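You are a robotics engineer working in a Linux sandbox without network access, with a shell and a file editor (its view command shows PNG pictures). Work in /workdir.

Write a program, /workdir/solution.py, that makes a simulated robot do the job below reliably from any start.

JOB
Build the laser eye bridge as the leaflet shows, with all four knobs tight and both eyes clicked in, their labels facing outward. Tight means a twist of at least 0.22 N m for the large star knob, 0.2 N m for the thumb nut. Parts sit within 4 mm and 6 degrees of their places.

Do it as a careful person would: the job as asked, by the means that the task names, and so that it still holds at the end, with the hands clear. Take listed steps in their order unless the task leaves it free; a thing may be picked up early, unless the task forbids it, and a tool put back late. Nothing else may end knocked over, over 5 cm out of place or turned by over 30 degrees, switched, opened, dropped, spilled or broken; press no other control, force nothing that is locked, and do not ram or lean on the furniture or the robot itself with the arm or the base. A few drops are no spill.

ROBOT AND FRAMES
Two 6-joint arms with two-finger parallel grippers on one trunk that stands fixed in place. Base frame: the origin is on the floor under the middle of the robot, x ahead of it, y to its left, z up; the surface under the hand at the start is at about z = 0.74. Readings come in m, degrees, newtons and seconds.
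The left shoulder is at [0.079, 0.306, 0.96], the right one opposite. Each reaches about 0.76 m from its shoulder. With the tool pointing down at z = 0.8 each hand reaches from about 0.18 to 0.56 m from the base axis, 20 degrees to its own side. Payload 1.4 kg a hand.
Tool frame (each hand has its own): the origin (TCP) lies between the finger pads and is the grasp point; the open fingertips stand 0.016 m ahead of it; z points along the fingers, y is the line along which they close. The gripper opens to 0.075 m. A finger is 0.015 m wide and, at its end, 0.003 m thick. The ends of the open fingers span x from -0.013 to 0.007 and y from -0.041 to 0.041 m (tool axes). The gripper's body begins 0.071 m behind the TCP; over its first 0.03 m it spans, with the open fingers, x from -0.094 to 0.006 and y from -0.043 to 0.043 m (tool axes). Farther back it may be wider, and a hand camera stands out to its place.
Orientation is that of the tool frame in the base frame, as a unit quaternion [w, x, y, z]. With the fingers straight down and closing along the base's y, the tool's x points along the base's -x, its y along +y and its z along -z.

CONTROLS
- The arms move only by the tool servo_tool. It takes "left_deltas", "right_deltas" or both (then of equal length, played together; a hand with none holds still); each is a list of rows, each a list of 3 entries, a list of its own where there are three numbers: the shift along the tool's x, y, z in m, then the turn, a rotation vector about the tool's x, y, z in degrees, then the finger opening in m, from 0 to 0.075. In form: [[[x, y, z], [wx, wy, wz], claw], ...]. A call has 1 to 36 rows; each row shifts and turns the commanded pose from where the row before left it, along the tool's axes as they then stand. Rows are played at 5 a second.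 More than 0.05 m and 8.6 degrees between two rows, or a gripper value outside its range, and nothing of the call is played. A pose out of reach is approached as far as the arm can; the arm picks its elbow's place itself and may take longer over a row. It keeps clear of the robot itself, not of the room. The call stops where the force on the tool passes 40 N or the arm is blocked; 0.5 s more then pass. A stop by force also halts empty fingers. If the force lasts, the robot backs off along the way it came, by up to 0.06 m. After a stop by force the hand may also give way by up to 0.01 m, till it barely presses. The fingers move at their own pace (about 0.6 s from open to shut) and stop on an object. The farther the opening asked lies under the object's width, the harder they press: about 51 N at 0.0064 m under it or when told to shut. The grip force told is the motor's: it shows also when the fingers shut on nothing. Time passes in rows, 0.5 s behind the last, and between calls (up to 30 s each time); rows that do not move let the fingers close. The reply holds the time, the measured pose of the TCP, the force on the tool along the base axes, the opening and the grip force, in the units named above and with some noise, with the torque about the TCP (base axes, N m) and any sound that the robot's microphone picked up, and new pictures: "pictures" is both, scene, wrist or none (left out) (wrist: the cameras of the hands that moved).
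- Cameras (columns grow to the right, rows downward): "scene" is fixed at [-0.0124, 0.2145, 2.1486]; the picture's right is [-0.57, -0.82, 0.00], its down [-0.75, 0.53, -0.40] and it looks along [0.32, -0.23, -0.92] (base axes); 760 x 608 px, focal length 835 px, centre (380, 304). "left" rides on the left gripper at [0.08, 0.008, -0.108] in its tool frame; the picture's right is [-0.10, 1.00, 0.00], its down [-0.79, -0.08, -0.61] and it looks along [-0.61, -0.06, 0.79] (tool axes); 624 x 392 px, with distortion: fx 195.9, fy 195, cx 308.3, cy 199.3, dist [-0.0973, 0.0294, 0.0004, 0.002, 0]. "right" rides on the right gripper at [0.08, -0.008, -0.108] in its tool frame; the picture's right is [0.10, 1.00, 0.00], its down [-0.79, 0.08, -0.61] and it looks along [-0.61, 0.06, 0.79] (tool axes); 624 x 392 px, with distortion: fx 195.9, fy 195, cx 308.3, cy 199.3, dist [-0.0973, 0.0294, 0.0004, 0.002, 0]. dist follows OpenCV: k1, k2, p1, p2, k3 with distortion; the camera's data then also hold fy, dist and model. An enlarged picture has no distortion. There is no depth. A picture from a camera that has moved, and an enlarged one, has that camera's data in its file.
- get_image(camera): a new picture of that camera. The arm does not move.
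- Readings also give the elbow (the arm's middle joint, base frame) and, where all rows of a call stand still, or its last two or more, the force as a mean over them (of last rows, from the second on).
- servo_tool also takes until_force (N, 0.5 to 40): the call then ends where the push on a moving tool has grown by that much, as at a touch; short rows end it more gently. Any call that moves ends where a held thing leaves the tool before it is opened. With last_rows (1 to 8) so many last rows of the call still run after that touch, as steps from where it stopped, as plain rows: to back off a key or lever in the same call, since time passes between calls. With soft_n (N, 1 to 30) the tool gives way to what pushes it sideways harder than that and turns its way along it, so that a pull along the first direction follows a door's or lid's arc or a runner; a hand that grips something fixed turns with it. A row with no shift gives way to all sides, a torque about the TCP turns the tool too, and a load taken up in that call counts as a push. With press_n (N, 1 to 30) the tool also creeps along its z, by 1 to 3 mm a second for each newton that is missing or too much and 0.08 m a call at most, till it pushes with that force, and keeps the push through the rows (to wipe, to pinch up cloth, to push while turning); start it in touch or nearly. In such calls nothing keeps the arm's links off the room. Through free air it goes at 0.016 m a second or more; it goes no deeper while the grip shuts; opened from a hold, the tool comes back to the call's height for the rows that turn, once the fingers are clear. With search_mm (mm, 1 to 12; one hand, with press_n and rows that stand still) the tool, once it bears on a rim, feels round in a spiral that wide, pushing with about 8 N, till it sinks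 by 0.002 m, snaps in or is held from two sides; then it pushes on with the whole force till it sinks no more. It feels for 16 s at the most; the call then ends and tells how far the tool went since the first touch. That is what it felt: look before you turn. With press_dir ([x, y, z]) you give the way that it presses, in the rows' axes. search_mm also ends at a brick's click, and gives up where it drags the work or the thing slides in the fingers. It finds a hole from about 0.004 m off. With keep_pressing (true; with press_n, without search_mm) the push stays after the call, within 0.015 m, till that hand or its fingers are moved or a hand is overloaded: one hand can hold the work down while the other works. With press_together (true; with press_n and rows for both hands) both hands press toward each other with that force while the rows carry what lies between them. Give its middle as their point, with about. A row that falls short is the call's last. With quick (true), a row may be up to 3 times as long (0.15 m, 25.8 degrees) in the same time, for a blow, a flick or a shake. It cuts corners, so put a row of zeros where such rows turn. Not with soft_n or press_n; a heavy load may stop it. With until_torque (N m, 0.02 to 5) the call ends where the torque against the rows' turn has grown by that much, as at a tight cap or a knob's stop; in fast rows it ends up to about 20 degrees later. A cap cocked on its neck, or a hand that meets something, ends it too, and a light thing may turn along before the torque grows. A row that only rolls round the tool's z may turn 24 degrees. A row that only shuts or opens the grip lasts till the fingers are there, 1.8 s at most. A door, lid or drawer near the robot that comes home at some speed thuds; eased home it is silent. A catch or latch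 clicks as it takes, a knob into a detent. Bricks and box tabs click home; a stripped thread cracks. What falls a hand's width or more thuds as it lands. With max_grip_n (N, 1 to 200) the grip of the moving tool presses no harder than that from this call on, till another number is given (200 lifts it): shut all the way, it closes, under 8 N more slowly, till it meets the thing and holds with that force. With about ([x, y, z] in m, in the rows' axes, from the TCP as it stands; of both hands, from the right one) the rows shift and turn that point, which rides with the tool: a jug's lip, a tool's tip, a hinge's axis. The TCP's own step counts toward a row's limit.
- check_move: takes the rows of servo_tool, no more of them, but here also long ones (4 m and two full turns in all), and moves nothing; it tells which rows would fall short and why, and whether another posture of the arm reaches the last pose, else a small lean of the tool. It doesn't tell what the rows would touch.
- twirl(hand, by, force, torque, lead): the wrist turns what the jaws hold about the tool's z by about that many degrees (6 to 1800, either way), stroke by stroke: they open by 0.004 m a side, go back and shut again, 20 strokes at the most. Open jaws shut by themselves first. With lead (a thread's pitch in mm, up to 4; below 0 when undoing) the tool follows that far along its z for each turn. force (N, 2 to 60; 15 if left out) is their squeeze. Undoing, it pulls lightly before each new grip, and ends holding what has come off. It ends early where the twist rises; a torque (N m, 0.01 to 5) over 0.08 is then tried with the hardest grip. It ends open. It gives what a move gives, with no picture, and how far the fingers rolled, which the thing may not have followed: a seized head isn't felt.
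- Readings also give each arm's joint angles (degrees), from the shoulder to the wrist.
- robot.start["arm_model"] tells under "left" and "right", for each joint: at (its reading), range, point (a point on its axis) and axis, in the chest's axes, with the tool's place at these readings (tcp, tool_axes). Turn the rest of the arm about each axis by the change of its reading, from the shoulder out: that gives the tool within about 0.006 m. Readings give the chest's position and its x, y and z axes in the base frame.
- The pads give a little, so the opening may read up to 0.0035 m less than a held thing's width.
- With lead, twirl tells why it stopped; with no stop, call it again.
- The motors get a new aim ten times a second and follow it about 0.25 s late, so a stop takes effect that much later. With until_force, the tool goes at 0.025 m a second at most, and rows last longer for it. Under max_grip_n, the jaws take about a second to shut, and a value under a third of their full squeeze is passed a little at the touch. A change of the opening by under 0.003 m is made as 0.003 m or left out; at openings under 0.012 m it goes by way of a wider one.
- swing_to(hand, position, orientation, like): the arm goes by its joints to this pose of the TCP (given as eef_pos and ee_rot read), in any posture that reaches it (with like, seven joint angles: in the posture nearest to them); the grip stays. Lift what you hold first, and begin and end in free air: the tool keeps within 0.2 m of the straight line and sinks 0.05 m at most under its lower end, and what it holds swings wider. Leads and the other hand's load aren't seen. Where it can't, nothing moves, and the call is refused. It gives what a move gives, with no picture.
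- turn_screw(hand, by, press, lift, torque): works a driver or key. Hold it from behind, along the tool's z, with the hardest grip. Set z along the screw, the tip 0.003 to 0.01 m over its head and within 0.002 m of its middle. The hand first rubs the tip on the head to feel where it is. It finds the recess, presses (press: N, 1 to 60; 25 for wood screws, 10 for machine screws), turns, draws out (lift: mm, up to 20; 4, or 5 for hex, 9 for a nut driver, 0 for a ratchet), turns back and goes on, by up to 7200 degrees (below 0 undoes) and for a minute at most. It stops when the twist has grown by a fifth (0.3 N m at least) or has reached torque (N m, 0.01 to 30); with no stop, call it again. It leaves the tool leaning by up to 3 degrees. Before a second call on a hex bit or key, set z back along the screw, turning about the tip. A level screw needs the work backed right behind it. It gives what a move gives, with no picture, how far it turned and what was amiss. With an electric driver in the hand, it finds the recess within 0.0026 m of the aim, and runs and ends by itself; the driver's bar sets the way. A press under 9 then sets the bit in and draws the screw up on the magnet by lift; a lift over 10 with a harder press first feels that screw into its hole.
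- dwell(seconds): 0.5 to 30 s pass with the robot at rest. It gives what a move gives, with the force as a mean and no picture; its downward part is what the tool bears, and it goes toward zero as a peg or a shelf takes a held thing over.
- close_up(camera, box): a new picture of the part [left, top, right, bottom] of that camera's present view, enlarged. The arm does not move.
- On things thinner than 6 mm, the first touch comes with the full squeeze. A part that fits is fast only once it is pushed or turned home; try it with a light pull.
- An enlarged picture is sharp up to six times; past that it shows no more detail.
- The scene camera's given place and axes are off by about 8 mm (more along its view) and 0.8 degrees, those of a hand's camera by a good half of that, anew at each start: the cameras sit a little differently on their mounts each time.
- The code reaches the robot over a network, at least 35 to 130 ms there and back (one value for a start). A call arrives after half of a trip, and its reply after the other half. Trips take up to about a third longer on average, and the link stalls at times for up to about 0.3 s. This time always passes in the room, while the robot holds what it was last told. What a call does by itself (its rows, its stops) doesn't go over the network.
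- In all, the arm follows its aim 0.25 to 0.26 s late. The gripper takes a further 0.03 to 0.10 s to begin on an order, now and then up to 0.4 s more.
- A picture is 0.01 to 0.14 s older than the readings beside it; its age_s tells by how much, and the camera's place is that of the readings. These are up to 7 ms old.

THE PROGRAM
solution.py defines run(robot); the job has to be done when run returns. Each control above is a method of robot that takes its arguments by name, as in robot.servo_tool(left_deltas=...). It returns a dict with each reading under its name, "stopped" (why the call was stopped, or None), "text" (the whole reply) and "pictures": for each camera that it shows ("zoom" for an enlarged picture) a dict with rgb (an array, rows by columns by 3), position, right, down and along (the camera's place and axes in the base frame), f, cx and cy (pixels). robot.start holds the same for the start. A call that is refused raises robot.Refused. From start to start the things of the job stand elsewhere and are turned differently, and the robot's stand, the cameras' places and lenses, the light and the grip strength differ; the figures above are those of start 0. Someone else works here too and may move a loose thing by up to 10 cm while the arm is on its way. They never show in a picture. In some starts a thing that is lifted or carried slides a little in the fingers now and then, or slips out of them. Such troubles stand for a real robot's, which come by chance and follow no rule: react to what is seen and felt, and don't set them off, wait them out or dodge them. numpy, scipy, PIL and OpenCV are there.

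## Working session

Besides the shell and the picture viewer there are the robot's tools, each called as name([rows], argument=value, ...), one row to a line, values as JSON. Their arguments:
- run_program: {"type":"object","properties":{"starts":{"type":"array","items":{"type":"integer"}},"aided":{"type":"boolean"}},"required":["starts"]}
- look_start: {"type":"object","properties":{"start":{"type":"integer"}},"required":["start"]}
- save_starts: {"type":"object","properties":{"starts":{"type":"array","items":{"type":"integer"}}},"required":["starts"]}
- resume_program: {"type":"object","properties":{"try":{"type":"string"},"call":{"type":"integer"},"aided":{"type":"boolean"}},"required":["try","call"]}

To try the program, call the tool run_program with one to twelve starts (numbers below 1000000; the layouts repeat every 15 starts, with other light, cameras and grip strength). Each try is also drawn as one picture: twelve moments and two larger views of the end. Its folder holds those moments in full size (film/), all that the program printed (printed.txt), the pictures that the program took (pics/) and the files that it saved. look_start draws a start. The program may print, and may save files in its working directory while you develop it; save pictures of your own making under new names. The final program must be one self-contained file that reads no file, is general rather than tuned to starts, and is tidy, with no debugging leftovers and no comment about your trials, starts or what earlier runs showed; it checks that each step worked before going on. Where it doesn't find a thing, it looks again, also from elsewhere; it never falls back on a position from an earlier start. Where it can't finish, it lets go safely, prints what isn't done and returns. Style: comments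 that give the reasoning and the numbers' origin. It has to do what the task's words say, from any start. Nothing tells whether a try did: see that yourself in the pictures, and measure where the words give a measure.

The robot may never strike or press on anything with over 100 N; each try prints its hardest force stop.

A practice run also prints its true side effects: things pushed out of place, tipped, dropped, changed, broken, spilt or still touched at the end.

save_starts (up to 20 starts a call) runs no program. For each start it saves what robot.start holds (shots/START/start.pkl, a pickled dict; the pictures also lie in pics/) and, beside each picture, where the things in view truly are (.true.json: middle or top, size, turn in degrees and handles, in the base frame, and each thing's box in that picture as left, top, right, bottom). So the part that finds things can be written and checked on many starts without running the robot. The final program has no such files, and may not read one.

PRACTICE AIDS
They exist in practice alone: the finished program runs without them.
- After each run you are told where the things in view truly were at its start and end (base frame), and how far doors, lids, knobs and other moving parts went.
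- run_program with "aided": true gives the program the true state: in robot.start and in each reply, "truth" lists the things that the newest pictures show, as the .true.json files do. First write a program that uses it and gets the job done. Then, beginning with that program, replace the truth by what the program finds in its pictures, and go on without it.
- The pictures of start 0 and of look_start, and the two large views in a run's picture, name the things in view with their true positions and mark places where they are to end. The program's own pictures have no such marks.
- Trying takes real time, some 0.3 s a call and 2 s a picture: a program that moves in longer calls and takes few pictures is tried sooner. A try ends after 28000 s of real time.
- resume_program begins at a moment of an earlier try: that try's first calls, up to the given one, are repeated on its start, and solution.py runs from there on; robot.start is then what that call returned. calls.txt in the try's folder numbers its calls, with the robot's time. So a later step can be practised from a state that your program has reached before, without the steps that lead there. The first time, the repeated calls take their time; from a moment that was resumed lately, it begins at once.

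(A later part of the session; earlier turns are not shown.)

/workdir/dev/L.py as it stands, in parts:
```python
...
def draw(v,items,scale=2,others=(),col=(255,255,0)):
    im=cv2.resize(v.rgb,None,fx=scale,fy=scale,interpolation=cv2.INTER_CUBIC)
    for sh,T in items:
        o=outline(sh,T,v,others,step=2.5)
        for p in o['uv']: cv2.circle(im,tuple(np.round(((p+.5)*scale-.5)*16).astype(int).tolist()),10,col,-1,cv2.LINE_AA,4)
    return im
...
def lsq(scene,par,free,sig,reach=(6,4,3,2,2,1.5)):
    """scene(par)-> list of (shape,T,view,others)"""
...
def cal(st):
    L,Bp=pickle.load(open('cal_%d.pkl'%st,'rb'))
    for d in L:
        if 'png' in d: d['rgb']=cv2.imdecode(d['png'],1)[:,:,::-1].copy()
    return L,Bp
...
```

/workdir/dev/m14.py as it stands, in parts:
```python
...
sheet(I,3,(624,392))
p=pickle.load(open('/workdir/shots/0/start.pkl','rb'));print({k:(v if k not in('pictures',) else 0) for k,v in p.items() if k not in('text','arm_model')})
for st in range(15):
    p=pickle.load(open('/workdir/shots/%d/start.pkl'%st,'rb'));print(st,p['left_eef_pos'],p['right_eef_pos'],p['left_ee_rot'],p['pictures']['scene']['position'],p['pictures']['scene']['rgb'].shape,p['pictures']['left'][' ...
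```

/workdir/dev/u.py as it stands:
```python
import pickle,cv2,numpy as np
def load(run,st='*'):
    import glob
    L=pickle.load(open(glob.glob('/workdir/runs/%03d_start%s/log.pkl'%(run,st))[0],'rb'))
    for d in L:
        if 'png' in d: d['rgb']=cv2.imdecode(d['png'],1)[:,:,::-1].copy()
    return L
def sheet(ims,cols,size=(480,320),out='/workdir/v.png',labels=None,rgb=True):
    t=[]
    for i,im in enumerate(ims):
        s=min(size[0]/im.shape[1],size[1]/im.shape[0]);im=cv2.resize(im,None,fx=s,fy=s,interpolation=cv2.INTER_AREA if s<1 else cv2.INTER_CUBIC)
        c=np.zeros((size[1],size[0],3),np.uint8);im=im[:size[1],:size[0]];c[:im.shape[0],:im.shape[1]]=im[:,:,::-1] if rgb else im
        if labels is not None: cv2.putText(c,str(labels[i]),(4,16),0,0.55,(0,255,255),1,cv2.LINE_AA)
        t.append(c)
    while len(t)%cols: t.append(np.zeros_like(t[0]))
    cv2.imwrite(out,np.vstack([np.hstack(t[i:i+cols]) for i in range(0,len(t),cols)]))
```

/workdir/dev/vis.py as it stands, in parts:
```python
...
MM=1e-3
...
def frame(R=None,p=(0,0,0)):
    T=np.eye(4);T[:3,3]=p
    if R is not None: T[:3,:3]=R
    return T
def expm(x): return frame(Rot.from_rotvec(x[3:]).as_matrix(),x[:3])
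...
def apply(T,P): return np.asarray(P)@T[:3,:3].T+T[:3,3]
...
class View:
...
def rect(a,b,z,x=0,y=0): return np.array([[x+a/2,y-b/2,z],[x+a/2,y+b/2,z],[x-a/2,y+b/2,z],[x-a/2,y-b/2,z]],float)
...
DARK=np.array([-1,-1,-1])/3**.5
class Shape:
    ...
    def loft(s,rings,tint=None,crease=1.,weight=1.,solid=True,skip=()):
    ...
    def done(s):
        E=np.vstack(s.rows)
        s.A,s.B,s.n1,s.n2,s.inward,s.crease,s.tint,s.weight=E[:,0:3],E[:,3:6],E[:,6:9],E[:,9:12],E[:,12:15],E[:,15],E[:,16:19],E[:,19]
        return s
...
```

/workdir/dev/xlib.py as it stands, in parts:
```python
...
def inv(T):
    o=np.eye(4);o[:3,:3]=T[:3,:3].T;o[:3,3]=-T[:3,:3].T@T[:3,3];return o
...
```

View /workdir/v.png

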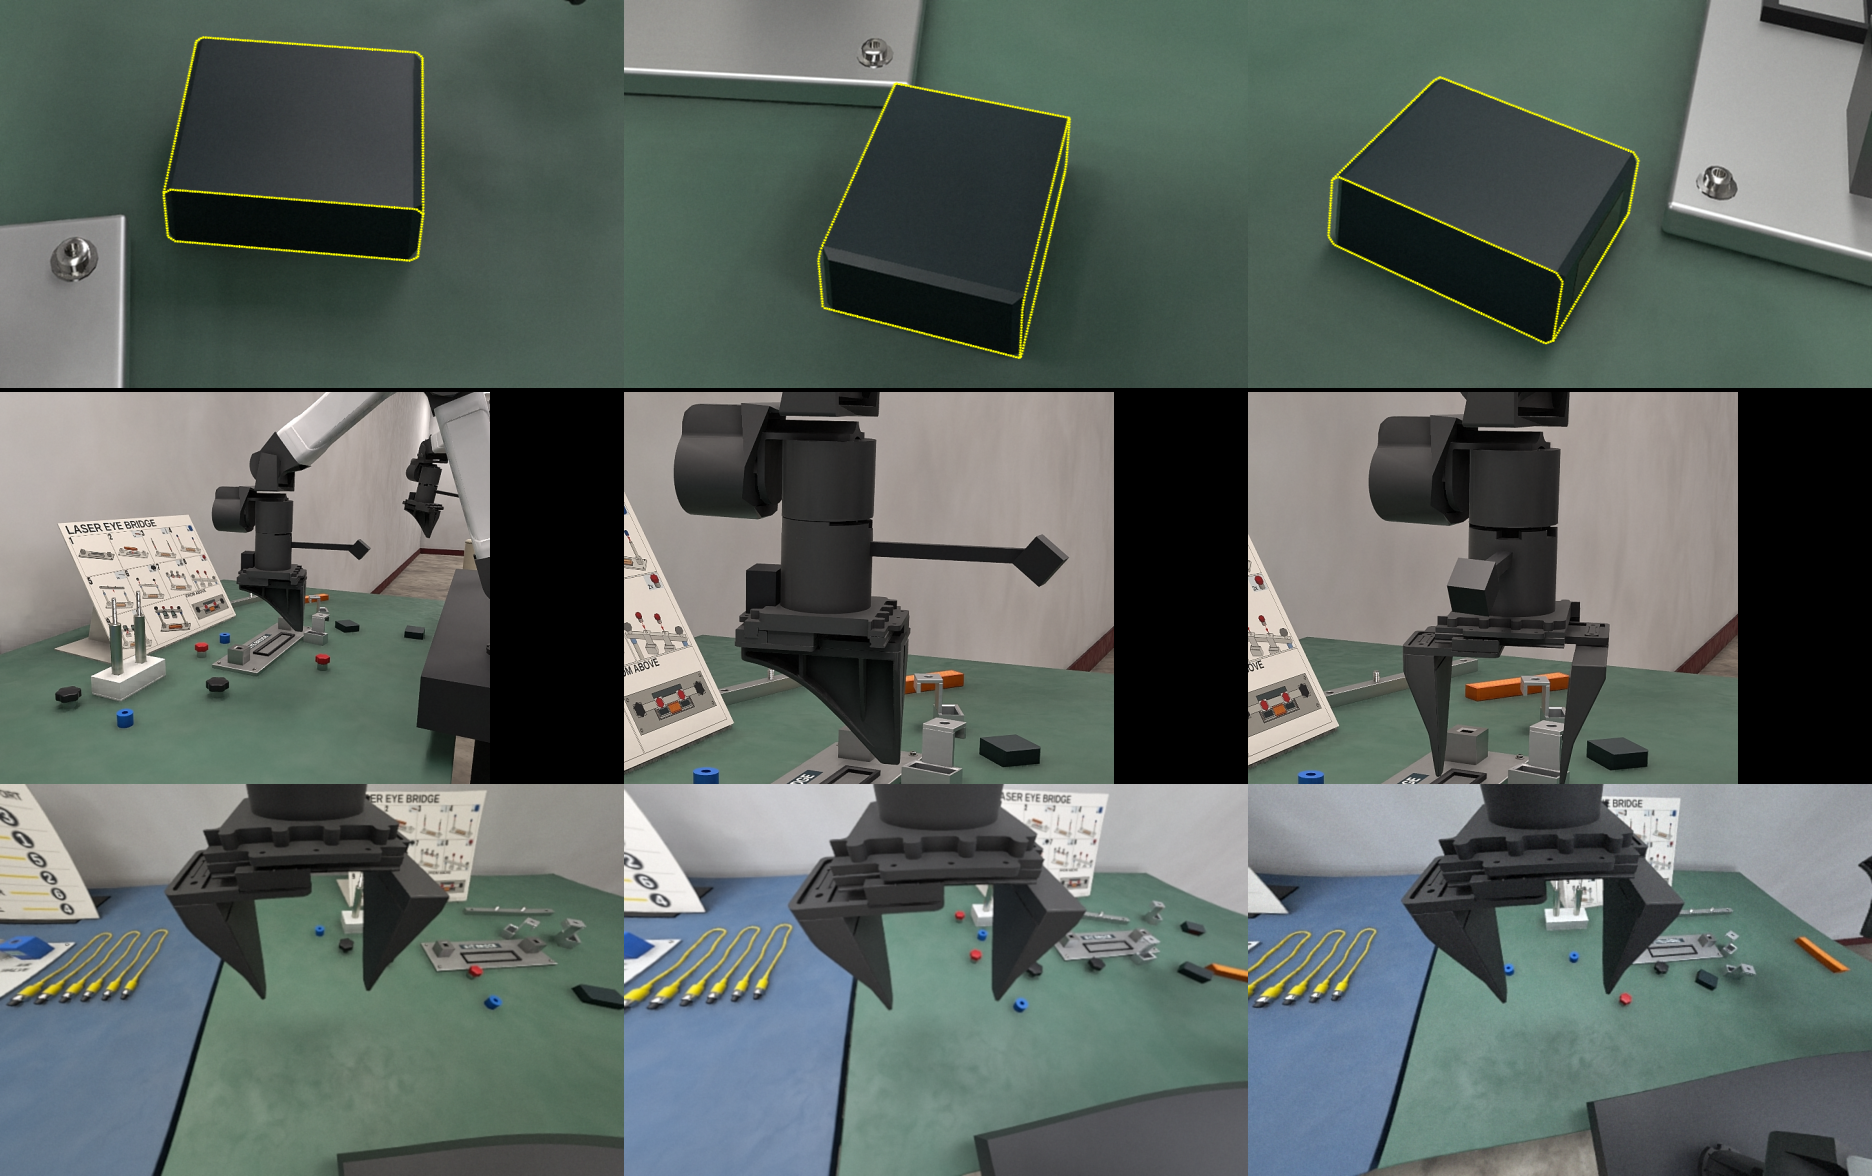

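```bash
cd /workdir/dev
cat > m6.py <<'E'
from L import *
import functools
ZS=[-50,-36,-22,-10,2,13,16]
@functools.lru_cache(64)
def finger(sg,xs,ys,x1,yi):
    s=Shape();R=[]
    for z,x0,y,xx,y0 in zip(ZS,xs,ys,x1,yi):
        R.append(rect(xx-x0,y-y0,z,(xx+x0)/2,sg*(y+y0)/2))
    s.loft(R,tint=DARK,crease=0,solid=False,skip=(0,));return s.done()
par=dict(zip(['x%d'%i for i in range(7)],[-92,-58,-42,-30,-20,-10,-6]));par.update(zip(['y%d'%i for i in range(7)],[24,18.5,12.6,7.6,5.5,3.4,2]));par.update(xa=5.5,xb=4,yi=0.3,yj=0.3)
V=[]
for st in(8,10):
    L,Bp=cal(st)
    for d in L:
        if d['tag']=='fing':
            c='%d%s'%(st,d['h'][0]);V.append((c,View(d),d['mount'],d['r'][d['h']+'_width']))
            for k in range(6): par[c+str(k)]=0
def scene(p):
    S=[];F={sg:finger(sg,tuple(p['x%d'%i] for i in range(7)),tuple(p['y%d'%i] for i in range(7)),(p['xa'],)*6+(p['xb'],),(p['yi'],)*6+(p['yj'],)) for sg in(-1,1)}
    for c,v,M,w in V:
        v.T=M;E=expm(np.array([p[c+str(k)] for k in range(6)])*[MM,MM,MM,D,D,D])
        for sg in(-1,1):
            if w>.01: S.append((F[sg],E@frame(p=[0,sg*w/2,0]),v,()))
    return S
sig=lambda f:2 if f[0] in 'xy' else [.15,1.,.15,.05,.03,.2][int(f[-1])]
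lsq(scene,par,[k for k in par if k[0] not in'xy'],lambda f:[1,1.5,1,.05,.05,.3][int(f[-1])],(20,14,10,6))
for k in par:
    if k[0] not in 'xy' and k[-1] in '024': par[k]*=.5
lsq(scene,par,[k for k in par if k not in('x0','x1','y6')],sig,(10,8,6,4,3,2,2))
S=scene(par);sheet([draw(S[i][2],[S[i][:2],S[i+1][:2]])[::-1,::-1] for i in(0,4,12,20)],2,(900,560))
L,Bp=cal(8)
for d in L:
    if d['tag']=='press':
        T=d['tool'];P=apply(T,np.array([[5,0,16],[-7,0,16]])*MM);print(np.round(d['cmd']['left'][2,3]*1e3),P[:,2]*1e3,d['r'].get('left_mean force'),end=' | ')
E
python3 m6.py
```

```text
med 0.665 8l0=0.21(0.01) 8l1=-0.15(0.01) 8l2=-2.98(0.02) 8l3=-0.02(0.01) 8l4=0.05(0.01) 8l5=-0.13(0.02) 8r0=0.67(0.01) 8r1=-0.31(0.01) 8r2=-1.99(0.03) 8r3=-0.09(0.01) 8r4=-0.19(0.01) 8r5=-0.80(0.02) 10l0=0.46(0.01) 10l1=-0.27(0.01) 10l2=-1.98(0.03) 10l3=-0.05(0.01) 10l4=-0.07(0.01) 10l5=-0.15(0.02) 10r0=0.04(0.01) 10r1=-0.29(0.01) 10r2=-3.20(0.03) 10r3=-0.13(0.01) 10r4=-0.12(0.01) 10r5=0.03(0.02)
med 0.249 x2=-34.65(0.09) x3=-27.85(0.07) x4=-20.66(0.07) x5=-11.18(0.08) x6=-5.50(0.09) y0=23.96(0.02) y1=18.20(0.02) y2=12.29(0.02) y3=7.48(0.02) y4=5.47(0.01) y5=3.51(0.02) xa=5.43(0.03) xb=5.73(0.04) yi=0.56(0.01) yj=0.07(0.01) 8l0=0.11(0.03) 8l1=-0.17(0.01) 8l2=-2.05(0.03) 8l3=-0.05(0.01) 8l4=0.03(0.01) 8l5=-0.18(0.02) 8r0=0.49(0.03) 8r1=-0.05(0.01) 8r2=-0.68(0.03) 8r3=-0.10(0.01) 8r4=-0.12(0.01) 8r5=-0.30(0.02) 10l0=0.34(0.03) 10l1=-0.28(0.01) 10l2=-0.93(0.03) 10l3=-0.05(0.01) 10l4=-0.04(0.01) 10l5=-0.15(0.02) 10r0=-0.18(0.03) 10r1=-0.23(0.01) 10r2=-1.87(0.03) 10r3=-0.21(0.01) 10r4=-0.05(0.01) 10r5=0.01(0.02)
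780.0 [765.76 767.7 ] [-0.47, -0.38, 1.7] | 768.0 [753.37 755.23] [-0.96, -0.38, 1.71] | 756.0 [742.36 744.26] [0.08, 0.32, 2.19] | 744.0 [736.62 738.54] [-1.49, -0.03, 8.69] | 732.0 [735.79 737.7 ] [-2.37, -0.52, 14.51] | 720.0 [734.65 736.55] [-5.81, -1.18, 22.73] | 708.0 [733.89 735.66] [-7.58, -1.18, 29.61] | 696.0 [729.9  731.45] [-7.51, -1.66, 34.46] | 684.0 [736.78 737.82] None | 780.0 [825.78 833.08] [0.64, -0.31, 2.24] | 768.0 [812.83 820.13] [1.37, 0.17, 1.72] | 756.0 [801.14 808.44] [0.84, -0.48, 2.32] | 744.0 [789.34 796.64] [0.39, -0.16, 1.99] | 732.0 [776.18 783.48] [0.35, 0.49, 2.12] | 720.0 [764.32 771.62] [0.59, -0.13, 2.44] | 708.0 [752.36 759.64] [1.28, -0.21, 1.01] | 696.0 [741.32 748.61] [0.23, -0.24, 2.24] | 684.0 [737.09 744.5 ] [-6.6, -1.44, 14.42] | 672.0 [735.56 743.08] [-16.32, -4.01, 32.76] | 680.0 [735.9 743.4] [-11.42, -3.4, 20.9] | 700.0 [738.08 745.24] [0.76, -0.37, -3.17] | 720.0 [757.85 765.01] [0.37, -0.64, -3.49] | 740.0 [777.96 785.1 ] [-0.17, -0.82, -2.78] | 760.0 [797.73 804.89] [0.7, -0.07, -2.49] | 780.0 [817.42 824.56] [0.06, -0.57, -3.05] | 
```

View /workdir/v.png

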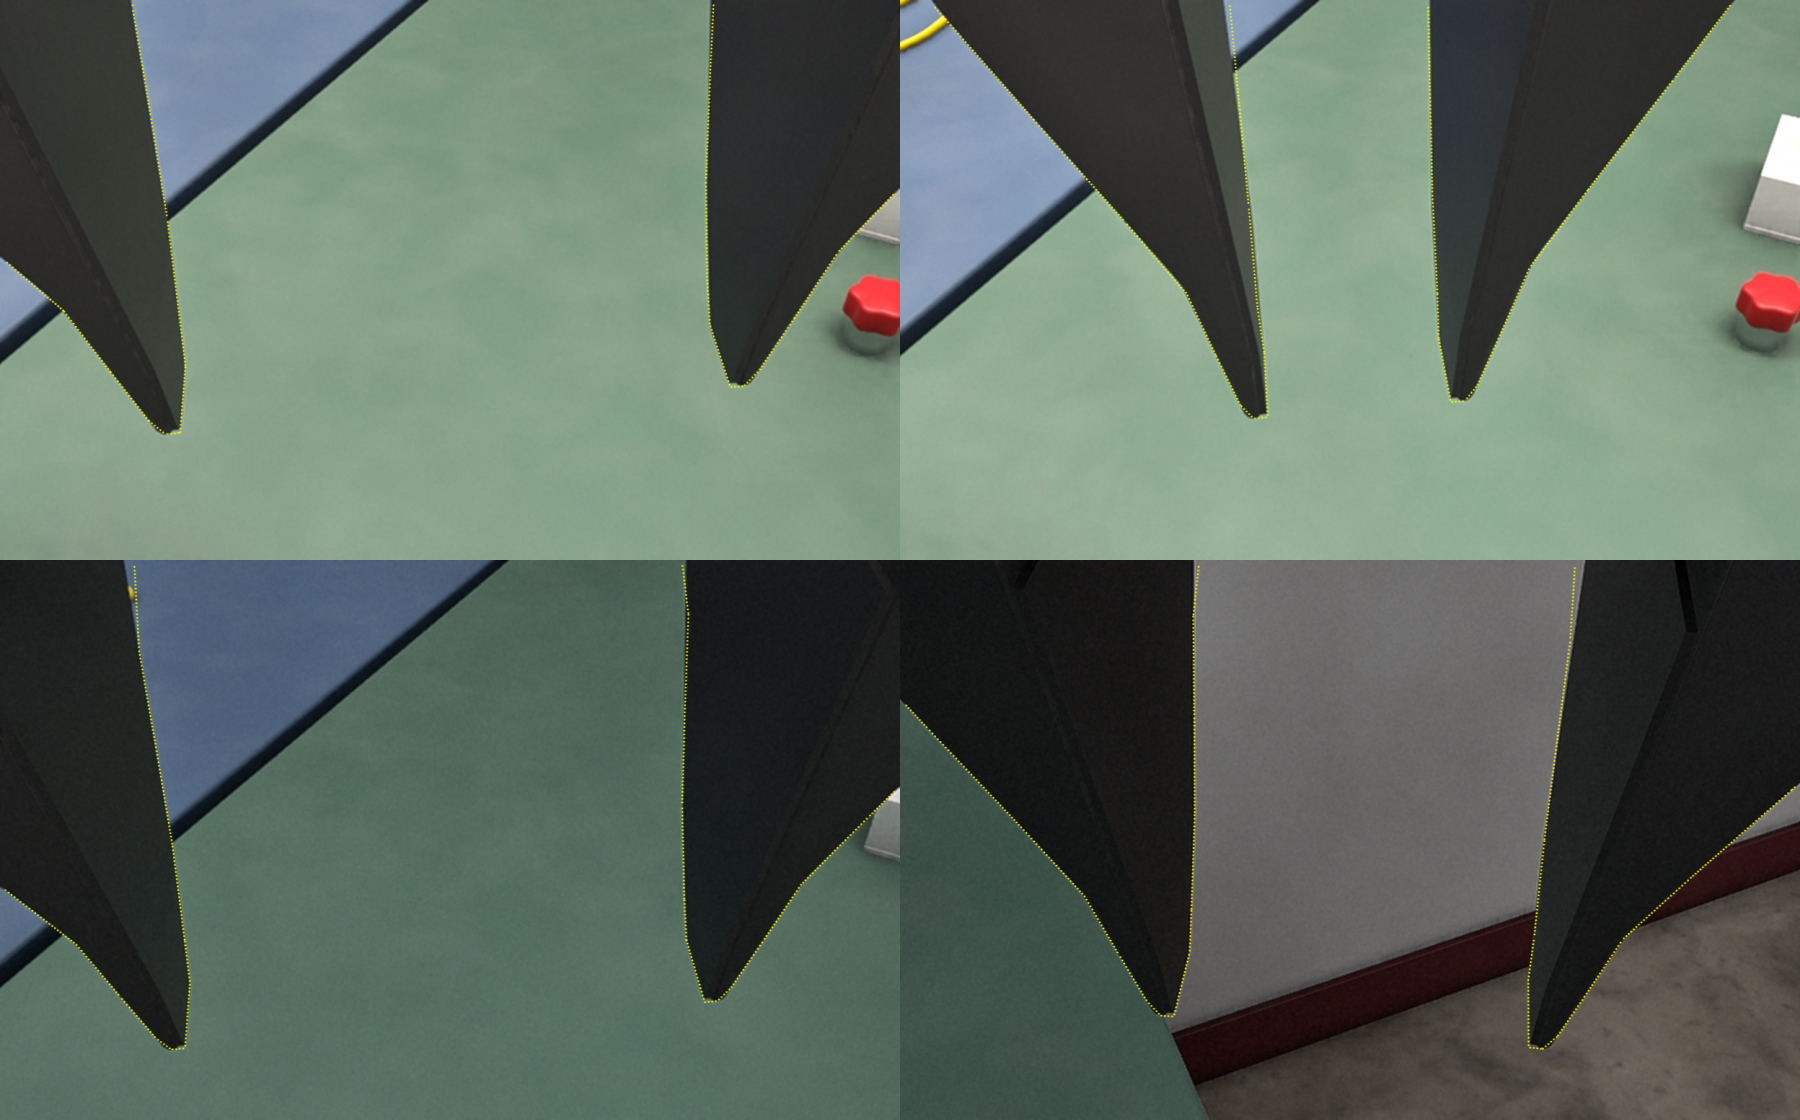

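```bash
mkdir -p /workdir/src; cd /workdir/src; cat > 10_geometry.py <<'E'
"""Builds the laser eye bridge that the leaflet shows.

The arms are soft and read their own pose a few degrees wrong, while the parts fit within a
millimetre. So the program works by sight:

1. Each hand looks at its own fingers and at the screwed-down base from several sides. That gives
   the errors of its joints and of its camera's mount.
2. The loose parts are found by colour and measured by laying their outlines on enlarged pictures.
3. For each step of the leaflet a planner picks arm and grasp. Where no single grasp reaches from the
   part to its place, the part is set down on the way and taken anew.
4. Above its place the held part and the place are measured in the same picture, lined up, and
   joined. Each step is checked before the next begins.

Lengths are in metres and angles in radians, except where a table says millimetres or degrees.
"""
import itertools
from collections import namedtuple

import cv2
import numpy as np
from scipy.optimize import least_squares
from scipy.spatial import ConvexHull
from scipy.spatial.transform import Rotation

MM = 1e-3
DEG = np.pi / 180
TABLE = 0.74                    # the table's top, from the task
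UP = np.array([0., 0., 1.])


class Mishap(Exception):
    """Something did not go as planned; the step can be tried again."""


class GiveUp(Exception):
    """The job cannot be finished."""


# ----------------------------------------------------------------------------------------------
# Poses: 4 x 4 matrices, or stacks of them
# ----------------------------------------------------------------------------------------------

def turn(axis, angle):
    """Pose that turns by `angle` about coordinate axis 0, 1 or 2."""
    i, j = (axis + 1) % 3, (axis + 2) % 3
    T = np.zeros(np.shape(angle) + (4, 4))
    T[..., axis, axis] = T[..., 3, 3] = 1
    T[..., i, i] = T[..., j, j] = np.cos(angle)
    T[..., j, i] = np.sin(angle)
    T[..., i, j] = -T[..., j, i]
    return T


def frame(R=np.eye(3), p=(0., 0., 0.)):
    T = np.zeros(np.broadcast_shapes(np.shape(R)[:-2], np.shape(p)[:-1]) + (4, 4))
    T[..., :3, :3], T[..., :3, 3], T[..., 3, 3] = R, p, 1
    return T


def shift(x=0., y=0., z=0.):
    return frame(p=np.stack(np.broadcast_arrays(x, y, z), -1))


def inverse(T):
    R = np.swapaxes(T[..., :3, :3], -1, -2)
    return frame(R, -(R @ T[..., :3, 3:])[..., 0])


def pose_of(x):
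    """Pose from a shift and a rotation vector."""
    return frame(Rotation.from_rotvec(x[..., 3:]).as_matrix(), x[..., :3])


def vector_of(T):
    return np.concatenate([T[..., :3, 3], Rotation.from_matrix(T[..., :3, :3]).as_rotvec()], -1)


def place(T, points):
    return np.asarray(points) @ T[:3, :3].T + T[:3, 3]


def about(point, T):
    """The motion T, carried out about `point` instead of the origin."""
    return frame(p=point) @ T @ frame(p=-np.asarray(point))


def unit(v):
    v = np.asarray(v, float)
    return v / (np.linalg.norm(v, axis=-1, keepdims=True) + 1e-12)


def length(v):
    return np.linalg.norm(v, axis=-1)


def spread(mm, degrees):
    """Six standard deviations of a pose, from one or three numbers each."""
    return np.r_[np.broadcast_to(mm, 3) * MM, np.broadcast_to(degrees, 3) * DEG]


def pointing(azimuth, tilt):
    """Tool with level jaws, its fingers leaning from straight down toward `azimuth`."""
    return turn(2, azimuth) @ turn(1, np.pi - tilt)


# ----------------------------------------------------------------------------------------------
# The arm's chain. Lengths and joint ranges are those of robot.start["arm_model"].
# ----------------------------------------------------------------------------------------------

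SHOULDER_OUT, UPPER_ARM, FOREARM, ELBOW_OUT, WRIST = 0.02, 0.264, 0.245, 0.06, 0.074
WRIST_TO_TCP = np.array([0.044, 0., 0.1663])
ELBOW_STRAIGHT = np.arctan2(ELBOW_OUT, FOREARM)
# Some degrees inside the true ranges, since the command has to lead the joint against friction.
# The elbow stays bent by 12 degrees, which costs 3 mm of reach and keeps it off its singularity.
JOINT_LOW = np.array([-110, -60, 12 + ELBOW_STRAIGHT / DEG, -84, -84, -114]) * DEG
JOINT_HIGH = np.array([110, 114, 170, 84, 84, 114]) * DEG


def chain(q):
    """Elbow, forearm's end, wrist frame and tool frame, seen from the shoulder."""
    a, b, c = q[..., 1], q[..., 1] + q[..., 2], q[..., 1] + q[..., 2] + q[..., 3]
    out = np.stack([np.cos(q[..., 0]), np.sin(q[..., 0]), 0 * a], -1)

    def step(r, z):
        return out * r[..., None] + UP * z[..., None]

    elbow = step(SHOULDER_OUT + UPPER_ARM * np.sin(a), UPPER_ARM * np.cos(a))
    end = elbow + step(FOREARM * np.sin(b) - ELBOW_OUT * np.cos(b), FOREARM * np.cos(b) + ELBOW_OUT * np.sin(b))
    wrist = frame(p=end + step(WRIST * np.sin(c), WRIST * np.cos(c))) @ turn(2, q[..., 0]) @ turn(1, c)
    return elbow, end, wrist, wrist @ turn(0, q[..., 4]) @ turn(2, q[..., 5]) @ frame(p=WRIST_TO_TCP)


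def joints_for(T):
    """Inverse of `chain`, elbow up. Out of reach, the elbow comes out straight."""
    R = T[..., :3, :3]
    w = T[..., :3, 3] - R @ WRIST_TO_TCP
    heading = np.arctan2(w[..., 1], w[..., 0])
    M = turn(2, -heading)[..., :3, :3] @ R
    pitch = np.arctan2(M[..., 0, 2], M[..., 2, 2]) % (2 * np.pi)
    r = np.hypot(w[..., 0], w[..., 1]) - SHOULDER_OUT - WRIST * np.sin(pitch)
    z = w[..., 2] - WRIST * np.cos(pitch)
    a, b = UPPER_ARM, np.hypot(FOREARM, ELBOW_OUT)
    bend = np.arccos(np.clip((r * r + z * z - a * a - b * b) / (2 * a * b), -1, 1))
    lift = np.arctan2(r, z) - np.arctan2(b * np.sin(bend), a + b * np.cos(bend))
    elbow = bend + ELBOW_STRAIGHT
    return np.stack([heading, lift, elbow, pitch - lift - elbow, -np.arcsin(np.clip(M[..., 1, 2], -1, 1)),
                     np.arctan2(M[..., 1, 0], M[..., 1, 1])], -1)


def room(q):
    """How far the tightest joint is from its limit; negative beyond it."""
    return np.minimum(q - JOINT_LOW, JOINT_HIGH - q).min(-1)


def gravity_load(q):
    """Rough share of the arm's weight that bends each joint, about 1 at full stretch."""
    a, b, c = q[..., 1], q[..., 1] + q[..., 2], q[..., 1] + q[..., 2] + q[..., 3]
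    hand = np.sin(c) * np.cos(q[..., 4])
    elbow = 0.12 * hand + 0.5 * np.sin(b - ELBOW_STRAIGHT)
    return np.stack([0 * a, elbow + 0.8 * np.sin(a), elbow, hand, np.sin(q[..., 4]) * np.cos(c), 0 * a], -1)


def jacobian(pose, q):
    """Change of the shift and the turn of pose(q), in the outer axes, with each joint."""
    T = pose(q + 1e-6 * np.vstack([np.zeros(6), np.eye(6)]))
    turns = Rotation.from_matrix(T[1:, :3, :3] @ T[0, :3, :3].T).as_rotvec()
    return np.hstack([T[1:, :3, 3] - T[0, :3, 3], turns]).T / 1e-6


def difference(goal, T):
    """Shift and turn, in the outer axes, that bring T to goal."""
    return np.r_[goal[:3, 3] - T[:3, 3], Rotation.from_matrix(goal[:3, :3] @ T[:3, :3].T).as_rotvec()]


E
cat > 20_vision.py <<'E'
# ----------------------------------------------------------------------------------------------
# Vision: known outlines are laid on pictures
# ----------------------------------------------------------------------------------------------

def given_pose(picture):
    axes = np.array([picture["right"], picture["down"], picture["along"]]).T
    return frame(Rotation.from_matrix(axes).as_matrix(), picture["position"])


class View:
    """A picture with its camera's pose. `mask` marks what the robot itself covers."""

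    def __init__(self, picture, camera, T):
        self.camera, self.T = camera, T
        self.image = picture["rgb"].astype(np.float32)
        self.size = np.array(self.image.shape[1::-1])
        self.focal = np.array([picture["f"], picture.get("fy", picture["f"])])
        self.centre = np.array([picture["cx"], picture["cy"]]) - 0.5     # pixels count from their middles
        self.dist = np.array(picture["dist"], float) if picture.get("dist") is not None else None
        self.mask = np.zeros(self.image.shape[:2], np.uint8)
        self.grains = {}

    def project(self, points):
        """Pixels and depths of points."""
        v = (np.asarray(points) - self.T[:3, 3]) @ self.T[:3, :3]
        x = np.clip(v[..., :2] / np.maximum(v[..., 2:], MM), -20, 20)
        if self.dist is not None:
            k1, k2, p1, p2 = self.dist[:4]
            a, b = x[..., 0], x[..., 1]
            r = a * a + b * b
            gain = 1 + k1 * np.minimum(r, 6) + k2 * np.minimum(r, 6) ** 2
            x = np.stack([a * gain + 2 * p1 * a * b + p2 * (r + 2 * a * a),
                          b * gain + p1 * (r + 2 * b * b) + 2 * p2 * a * b], -1)
        return x * self.focal + self.centre, v[..., 2]

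    def rays(self, pixels):
        """Directions of sight, scaled to a depth of 1."""
        x = (np.asarray(pixels, float) - self.centre) / self.focal
        if self.dist is not None:
            x = cv2.undistortPointsIter(x.reshape(-1, 1, 2), np.eye(3), self.dist, None, None,
                                        (3, 20, 1e-6)).reshape(x.shape)
        return np.concatenate([x, np.ones_like(x[..., :1])], -1) @ self.T[:3, :3].T

    def at_height(self, pixels, z):
        d = self.rays(pixels)
        return self.T[:3, 3] + d * ((z - self.T[2, 3]) / np.minimum(d[..., 2:], -1e-3))

    def pixels(self, point, size):
        """How many pixels a length spans near a point."""
        return self.focal[0] * size / max(self.project(point)[1], 0.02)

    def sample(self, pixels, image=None):
        grid = np.asarray(pixels, np.float32)
        out = cv2.remap(self.image if image is None else image, grid.reshape(len(grid), -1, 2), None,
                        cv2.INTER_LINEAR, borderMode=cv2.BORDER_REPLICATE)
        return out.reshape(grid.shape[:-1] + out.shape[2:])

    def shows(self, points):
        """Which points lie in the picture and off the mask."""
        pixels, depth = self.project(points)
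        ok = (depth > 0.01) & ((pixels > 3) & (pixels < self.size - 4)).all(-1)
        if ok.any():
            ok[ok] = self.sample(pixels[ok], self.mask) == 0
        return ok

    def paint(self, mask, shape, T, grow=0.):
        """Marks in `mask` what the shape covers, and `grow` metres around it."""
        for corners in shape.hulls:
            corners = place(T, corners)
            pixels, depth = self.project(corners)
            if (depth > 0.005).sum() > 2:
                hull = cv2.convexHull(np.clip(pixels[depth > 0.005], -4000, 4000).round().astype(np.int32))
                cv2.fillConvexPoly(mask, hull, 255)
                cv2.polylines(mask, [hull], True, 255, 2 + int(min(2 * self.pixels(corners.mean(0), grow), 200)))

    def paint_balls(self, mask, centres, radii):
        pixels, depth = self.project(centres)
        for p, d, r in zip(pixels, depth, radii):
            if d > 2 * r and np.abs(p).max() < 4000:
                cv2.circle(mask, (int(p[0]), int(p[1])), int(1.2 * self.focal[0] * r / d) + 2, 255, -1)

    def grain(self, step):
        """Edge directions as doubled angles, of even strength, at every step-th pixel."""
        if step not in self.grains:
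            image = cv2.GaussianBlur(self.image, (0, 0), 0.7 * step)
            gx, gy = cv2.Sobel(image, -1, 1, 0) / 8, cv2.Sobel(image, -1, 0, 1) / 8
            power = (gx * gx + gy * gy).sum(2) + (6 / step) ** 2           # weaker slopes are noise
            g = np.dstack([(gx * gx - gy * gy).sum(2), 2 * (gx * gy).sum(2)]) / power[..., None]
            g[self.mask > 0] = 0
            self.grains[step] = cv2.GaussianBlur(g, (0, 0), 0.6 * step)[::step, ::step]
        return self.grains[step]


def rectangle(a, b, z, x=0., y=0.):
    return np.array([[x + i * a / 2, y + j * b / 2, z] for i, j in ((1, -1), (1, 1), (-1, 1), (-1, -1))], float)


def circle(diameter, z, x=0., y=0., lobes=0., n=48):
    """With `lobes`, six waves of that depth are cut into the rim."""
    t = np.arange(n) * 2 * np.pi / n
    r = diameter / 2 - lobes * (1 - np.cos(6 * t)) / 2
    return np.c_[x + r * np.cos(t), y + r * np.sin(t), np.full(n, z)]


DARK = (-1, -1, -1)


class Shape:
    """The edges that a thing shows and the convex pieces that hide them; built in millimetres.

    An edge has the normals of its two faces, a weight as a silhouette, a weight as a crease, and
    perhaps a tint: the way in which the colour changes on entering the thing.
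    """

    def __init__(self):
        self.table = np.zeros((0, 20))
        self.planes, self.hulls = [], []

    def edges(self, a, b, n1, n2, crease=1., tint=(0, 0, 0), weight=1., inward=None):
        inward = -(n1 + n2) if inward is None else inward
        columns = [a * MM, b * MM, n1, n2, unit(inward), unit(tint), np.reshape(crease, (-1, 1)), weight]
        self.table = np.vstack([self.table, np.hstack([c * np.ones((len(a), 1)) for c in columns])])
        return self

    def solid(self, corners):
        hull = ConvexHull(np.asarray(corners) * MM)
        self.planes.append(np.unique(hull.equations.round(6), axis=0))
        self.hulls.append(hull.points[hull.vertices])
        return self

    def loft(self, rings, crease=1., skip=(), solid=True, **look):
        """A body through rings that run counterclockwise, stacked along their normal."""
        V = np.array(rings, float)
        W = np.roll(V, -1, 1)
        sides = unit(np.cross(W[1:] - V[:-1], V[1:] - W[:-1]))
        n = V.shape[1]
        up = unit(np.cross(V[0, n // 4] - V[0, 0], V[0, n // 2] - V[0, 0])) * np.ones((n, 1))
        faces = [-up, *sides, up]

        def add(a, b, n1, n2):
            self.edges(a, b, n1, n2, crease * ((n1 * n2).sum(1) < 0.6), **look)

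        for k in range(len(V)):
            if k not in skip:
                add(V[k], W[k], faces[k], faces[k + 1])
            if k and length(V[k, 0] - V[k - 1, 0]) > 1.5:
                add(V[k - 1], V[k], np.roll(faces[k], 1, 0), faces[k])
        return self.solid(V[:, ::max(1, n // 12)].reshape(-1, 3)) if solid else self

    def block(self, width, y0, y1, z0, z1, x=0., **look):
        return self.loft([rectangle(width, y1 - y0, z, x, (y0 + y1) / 2) for z in (z0, z1)], **look)

    def mark(self, ring, normal=UP, **look):
        """A closed line on a flat face."""
        normal, ahead = np.array(normal, float), np.roll(ring, -1, 0)
        return self.edges(ring, ahead, normal, normal, inward=np.cross(normal, ahead - ring), **look)

    def add(self, other, T):
        R, table = T[:3, :3], other.table.copy()
        table[:, :15] = (table[:, :15].reshape(-1, 5, 3) @ R.T).reshape(-1, 15)
        table[:, :6] += np.tile(T[:3, 3], 2)
        self.table = np.vstack([self.table, table])
        self.planes += [H @ inverse(T) for H in other.planes]
        self.hulls += [place(T, corners) for corners in other.hulls]
        return self

    def hides(self, points, eye, slack=0.25 * MM):
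        """Which lines of sight go deeper than `slack` through one of the pieces."""
        hidden = np.zeros(len(points), bool)
        for H in self.planes:
            a, b = points @ H[:, :3].T + H[:, 3] + slack, H[:, :3] @ eye + H[:, 3] + slack
            near = np.flatnonzero(~((a > 0) & (b > 0)).any(1))
            if len(near):
                a = a[near]
                t = a / (a - b + 1e-15)
                hidden[near] |= np.where(a > 0, t, 0).max(1) < np.where(b > 0, t, 1).min(1)
        return hidden


Outline = namedtuple("Outline", "points pixels normals tint weight")
Fit = namedtuple("Fit", "T quality support covariance")


def outline(shape, T, view, others=(), step=4.):
    """Points every `step` pixels along the edges that the view should show. Normals point inward."""
    E = shape.table
    eye = place(inverse(T), view.T[:3, 3])
    sight = eye - (E[:, 0:3] + E[:, 3:6]) / 2
    front1, front2 = (E[:, 6:9] * sight).sum(1) > 0, (E[:, 9:12] * sight).sum(1) > 0
    rim = (front1 != front2) | (front1 & (E[:, 6:9] == E[:, 9:12]).all(1))
    keep = rim | (front1 & front2 & (E[:, 18] > 0))
    E, rim = E[keep], rim[keep]
    ends, depth = view.project(place(T, E[:, :6].reshape(-1, 2, 3)))
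    count = np.where((depth > 0.01).all(1), np.minimum(length(ends[:, 0] - ends[:, 1]) / step, 250), 0)
    first = np.r_[0, np.cumsum(count)]
    t = np.arange(0.5, first[-1])
    k = np.searchsorted(first, t, "right") - 1
    points = E[k, :3] + (E[k, 3:6] - E[k, :3]) * ((t - first[k]) / count[k])[:, None]
    ok = view.shows(place(T, points))
    ok[ok] = ~shape.hides(points[ok], eye)
    for other, pose in others:
        back = inverse(pose)
        ok[ok] = ~other.hides(place(back @ T, points[ok]), place(back, view.T[:3, 3]), -0.3 * MM)
    points, E, rim = points[ok], E[k[ok]], rim[k[ok]]
    pixels, ahead, inside = view.project(place(T, [points, points + 1e-4 * unit(E[:, 3:6] - E[:, :3]),
                                                   points + 1e-4 * E[:, 12:15]]))[0]
    normals = unit(ahead - pixels)[:, ::-1] * [-1, 1]
    normals *= np.where((normals * (inside - pixels)).sum(1) < 0, -1, 1)[:, None]
    return Outline(points, pixels, normals, E[:, 15:18] * rim[:, None], E[:, 19] * np.where(rim, 1, E[:, 18]))


def nearest_edges(view, line, reach):
    """For each point of an outline: the way along its normal to the likeliest edge, and its clarity."""
    s = np.arange(-np.ceil(reach) - 2, np.ceil(reach) + 2.01, 0.5)
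    across, along = line.normals[:, None, None], line.normals[:, None, None, ::-1] * [1, -1]
    profile = view.sample(line.pixels[:, None, None] + s[:, None, None] * across
                          + np.array([-1.5, 0, 1.5])[:, None] * along).mean(2)
    slope = (profile[:, 4:] + profile[:, 3:-1] - profile[:, 1:-3] - profile[:, :-4]) / 2
    rise = np.where(line.tint.any(1)[:, None], np.maximum((slope * line.tint[:, None]).sum(2), 0), length(slope))
    s, middle = s[3:-3], rise[:, 1:-1]
    peak = (middle >= rise[:, :-2]) & (middle > rise[:, 2:])
    j = np.argmax(peak * np.sqrt(middle) * np.exp(-0.5 * (s / (0.8 * reach)) ** 2), 1)
    i = np.arange(len(j))
    a, b, c = rise[i, j], rise[i, j + 1], rise[i, j + 2]
    offset = s[j] + 0.25 * np.clip((a - c) / np.minimum(a - 2 * b + c, -1e-6), -1, 1)
    return offset, np.clip((b - 5) / 20, 0, 1) * peak[i, j]          # the cameras' grain is under 5 levels


def fit(shape, expected, views, sigma, reach=(6, 4, 3, 2, 1.5), others=(), axes=None, start=None):
    """Moves a shape till its edges lie on the pictures' edges.

    It may stray from `expected` by about `sigma`, counted in `axes` (a frame in the world; if left
    out, level axes at its origin). Quality is the share of the outline that was found within a pixel.
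    """
    axes = frame(p=expected[:3, 3]) if axes is None else axes
    inner = inverse(axes) @ expected
    x = np.zeros(6) if start is None else vector_of(inverse(axes) @ start @ inverse(inner))
    prior = np.diag(sigma ** -2.)
    for span in reach:
        poses = axes @ pose_of(x + 1e-5 * np.vstack([np.zeros(6), np.eye(6)])) @ inner
        rows = []
        for view in views:
            line = outline(shape, poses[0], view, others)
            if len(line.points) > 2:
                moved = view.project(line.points @ np.swapaxes(poses[1:, :3, :3], 1, 2) + poses[1:, None, :3, 3])[0]
                slopes = ((moved - line.pixels) * line.normals).sum(2).T / 1e-5
                rows.append(np.c_[(slopes, *nearest_edges(view, line, span), line.weight)])
        if not rows:
            return Fit(poses[0], 0., 0, np.diag(sigma ** 2))
        rows = np.vstack(rows)
        J, (offset, clarity, weight), step = rows[:, :6], rows[:, 6:].T, np.zeros(6)
        for scale in span / np.arange(1, 5):
            w = clarity * weight / (1 + ((offset - J @ step) / max(scale, 0.35)) ** 2) ** 2 / max(1, span / 2) ** 2
            H = J.T @ (J * w[:, None]) + prior
            step = np.linalg.solve(H, J.T @ (w * offset) - prior @ x)
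        x = x + step
    found = (np.abs(offset - J @ step) < 1) & (clarity > 0)
    return Fit(axes @ pose_of(x) @ inner, (found * weight).sum() / weight.sum(), int(found.sum()), np.linalg.inv(H))


def seek(shape, poses, view, radius, others=(), level=True, step=2):
    """Slides the outline of each pose over the picture by up to `radius` metres; the best come first.

    With `level` the thing keeps its height, otherwise its distance from the camera.
    """
    middle = np.vstack(shape.hulls or [shape.table[:, :3]]).mean(0)
    r = int(min(view.pixels(place(poses[0], middle), radius), 260) / step) + 1
    grain = np.moveaxis(cv2.copyMakeBorder(view.grain(step), r, r + 1, r, r + 1, cv2.BORDER_CONSTANT), 2, 0).copy()
    found = []
    for T in poses:
        line = outline(shape, T, view, others, 2. * step)
        if len(line.points) < 8:
            continue
        some = slice(None, None, 1 + len(line.points) // 150)
        nx, ny = line.normals[some].T
        wanted = (np.c_[nx * nx - ny * ny, 2 * nx * ny] * line.weight[some, None]).tolist()
        score = np.zeros((2 * r + 1, 2 * r + 1), np.float32)
        for (u, v), (a, b) in zip(np.round(line.pixels[some] / step).astype(int), wanted):
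            window = grain[:, v:v + 2 * r + 1, u:u + 2 * r + 1]
            score += a * window[0] + b * window[1]
        v, u = np.unravel_index(score.argmax(), score.shape)
        point = place(T, line.points.mean(0))
        pixel, depth = view.project(point)
        pixel = pixel + step * np.array([u - r, v - r])
        there = view.at_height(pixel, point[2]) if level else view.T[:3, 3] + view.rays(pixel) * depth
        found.append((score.max() / line.weight[some].sum(), frame(p=there - point) @ T))
    return [T for _, T in sorted(found, key=lambda f: -f[0])]


def locate(shape, poses, views, radius, sigma, others=(), level=True, tries=3):
    """Best fit near any of the poses."""
    size = views[0].pixels(poses[0][:3, 3], np.ptp(shape.table[:, :3], axis=0).max())
    step = int(np.clip(size / 70, 1, 3))
    fits = [fit(shape, T, views, sigma, (3 * step, 2 * step + 1, 3, 2, 1.5), others)
            for T in seek(shape, poses, views[0], radius, others, level, step)[:tries]]
    return max(fits, key=lambda f: f.quality, default=Fit(poses[0], 0., 0, np.diag(sigma ** 2)))


def steady_fit(shape, expected, views, sigma, **options):
    """A fit from a good guess, tried with a short and a long reach, as either may catch a wrong edge."""
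    fits = [fit(shape, expected, views, sigma, reach, **options)
            for reach in ((4, 3, 2, 1.5, 1.5), (14, 9, 6, 4, 3, 2, 1.5))]
    return max(fits, key=lambda f: f.quality)


E
cd /workdir; python3 - <<'E'
import pickle,numpy as np
p=pickle.load(open('shots/0/start.pkl','rb'))
print({k:v for k,v in p['pictures']['left'].items() if k!='rgb'});print({k:v for k,v in p['pictures']['scene'].items() if k!='rgb'})
print(p['arm_model']['left']);print(p['text'][:1500])
E
```

```text
{'position': array([0.2218, 0.3995, 1.076 ]), 'right': array([0.0962, 0.9953, 0.008 ]), 'down': array([ 0.7937, -0.0816,  0.6028]), 'along': array([ 0.6006, -0.0516, -0.7979]), 'f': 195.9, 'cx': 308.3, 'cy': 199.3, 'fy': 195.0, 'dist': array([-0.0973,  0.0294,  0.0004,  0.002 ,  0.    ]), 'model': 'radial', 'age_s': 0.021}
{'position': array([-0.0124,  0.2145,  2.1486]), 'right': array([-0.5737, -0.819 ,  0.    ]), 'down': array([-0.7519,  0.5267, -0.3965]), 'along': array([ 0.3248, -0.2275, -0.918 ]), 'f': 835.2, 'cx': 380.0, 'cy': 304.0, 'age_s': 0.049}
{'at': [-17.7, 6.57, 0.0, 100.85, 73.05, 90.59, -17.62], 'range': [[-148.0, 173.0], [-88.0, 118.0], [0.0, 0.0], [2.0, 175.0], [-88.0, 88.0], [2.0, 178.0], [-118.0, 118.0]], 'point': [[0.06, 0.3, -0.0409], [0.0791, 0.3061, 0.0], [0.0791, 0.3061, 0.0], [0.1078, 0.3152, 0.2623], [0.3476, 0.3918, 0.2462], [0.3847, 0.4036, 0.1719], [0.3467, 0.3919, 0.1369]], 'axis': [[0.0, 0.0, -1.0], [-0.3041, 0.9527, 0.0], [0.0, 0.0, 0.0], [-0.3041, 0.9527, 0.0], [-0.3041, 0.9527, 0.0], [0.9526, 0.3041, -0.0081], [0.0109, -0.0073, 0.9999]], 'slides': [False, False, False, False, False, False, False], 'tcp': [0.3012, 0.3928, 0.0064], 'tool_axes': [[-0.9999, -0.0014, 0.0109], [-0.0013, 1.0, 0.0073], [-0.0109, 0.0073, -0.9999]]}
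time_s: 0.0
left_eef_pos: [0.3011, 0.3928, 0.9665]
left_ee_rot: [-0.005, -0.001, 1.0, 0.004]
left_contact_force: [0.5, 0.3, 0.1]
left_moment: [-0.01, 0.03, -0.06]
left_width: 0.0749
left_finger_force: 0.0
left_joint angles: [-17.7, 6.6, 0.0, 100.9, 73.0, 90.6, -17.6]
left_elbow: [0.1079, 0.315, 1.222]
right_eef_pos: [0.2835, -0.2735, 0.9679]
right_ee_rot: [-0.001, 0.0, 1.0, 0.002]
right_contact_force: [0.1, -0.5, -0.2]
right_moment: [-0.03, -0.01, 0.0]
right_width: 0.0749
right_finger_force: 0.1
right_joint angles: [5.5, -0.6, 0.0, 108.0, 72.7, 89.8, 5.5]
right_elbow: [0.0768, -0.2979, 1.2241]
chest position: [0.0, 0.0, 0.9599]
chest axes: [[1.0, 0.0, 0.0], [0.0, 1.0, 0.0], [0.0, 0.0, 1.0]]
```

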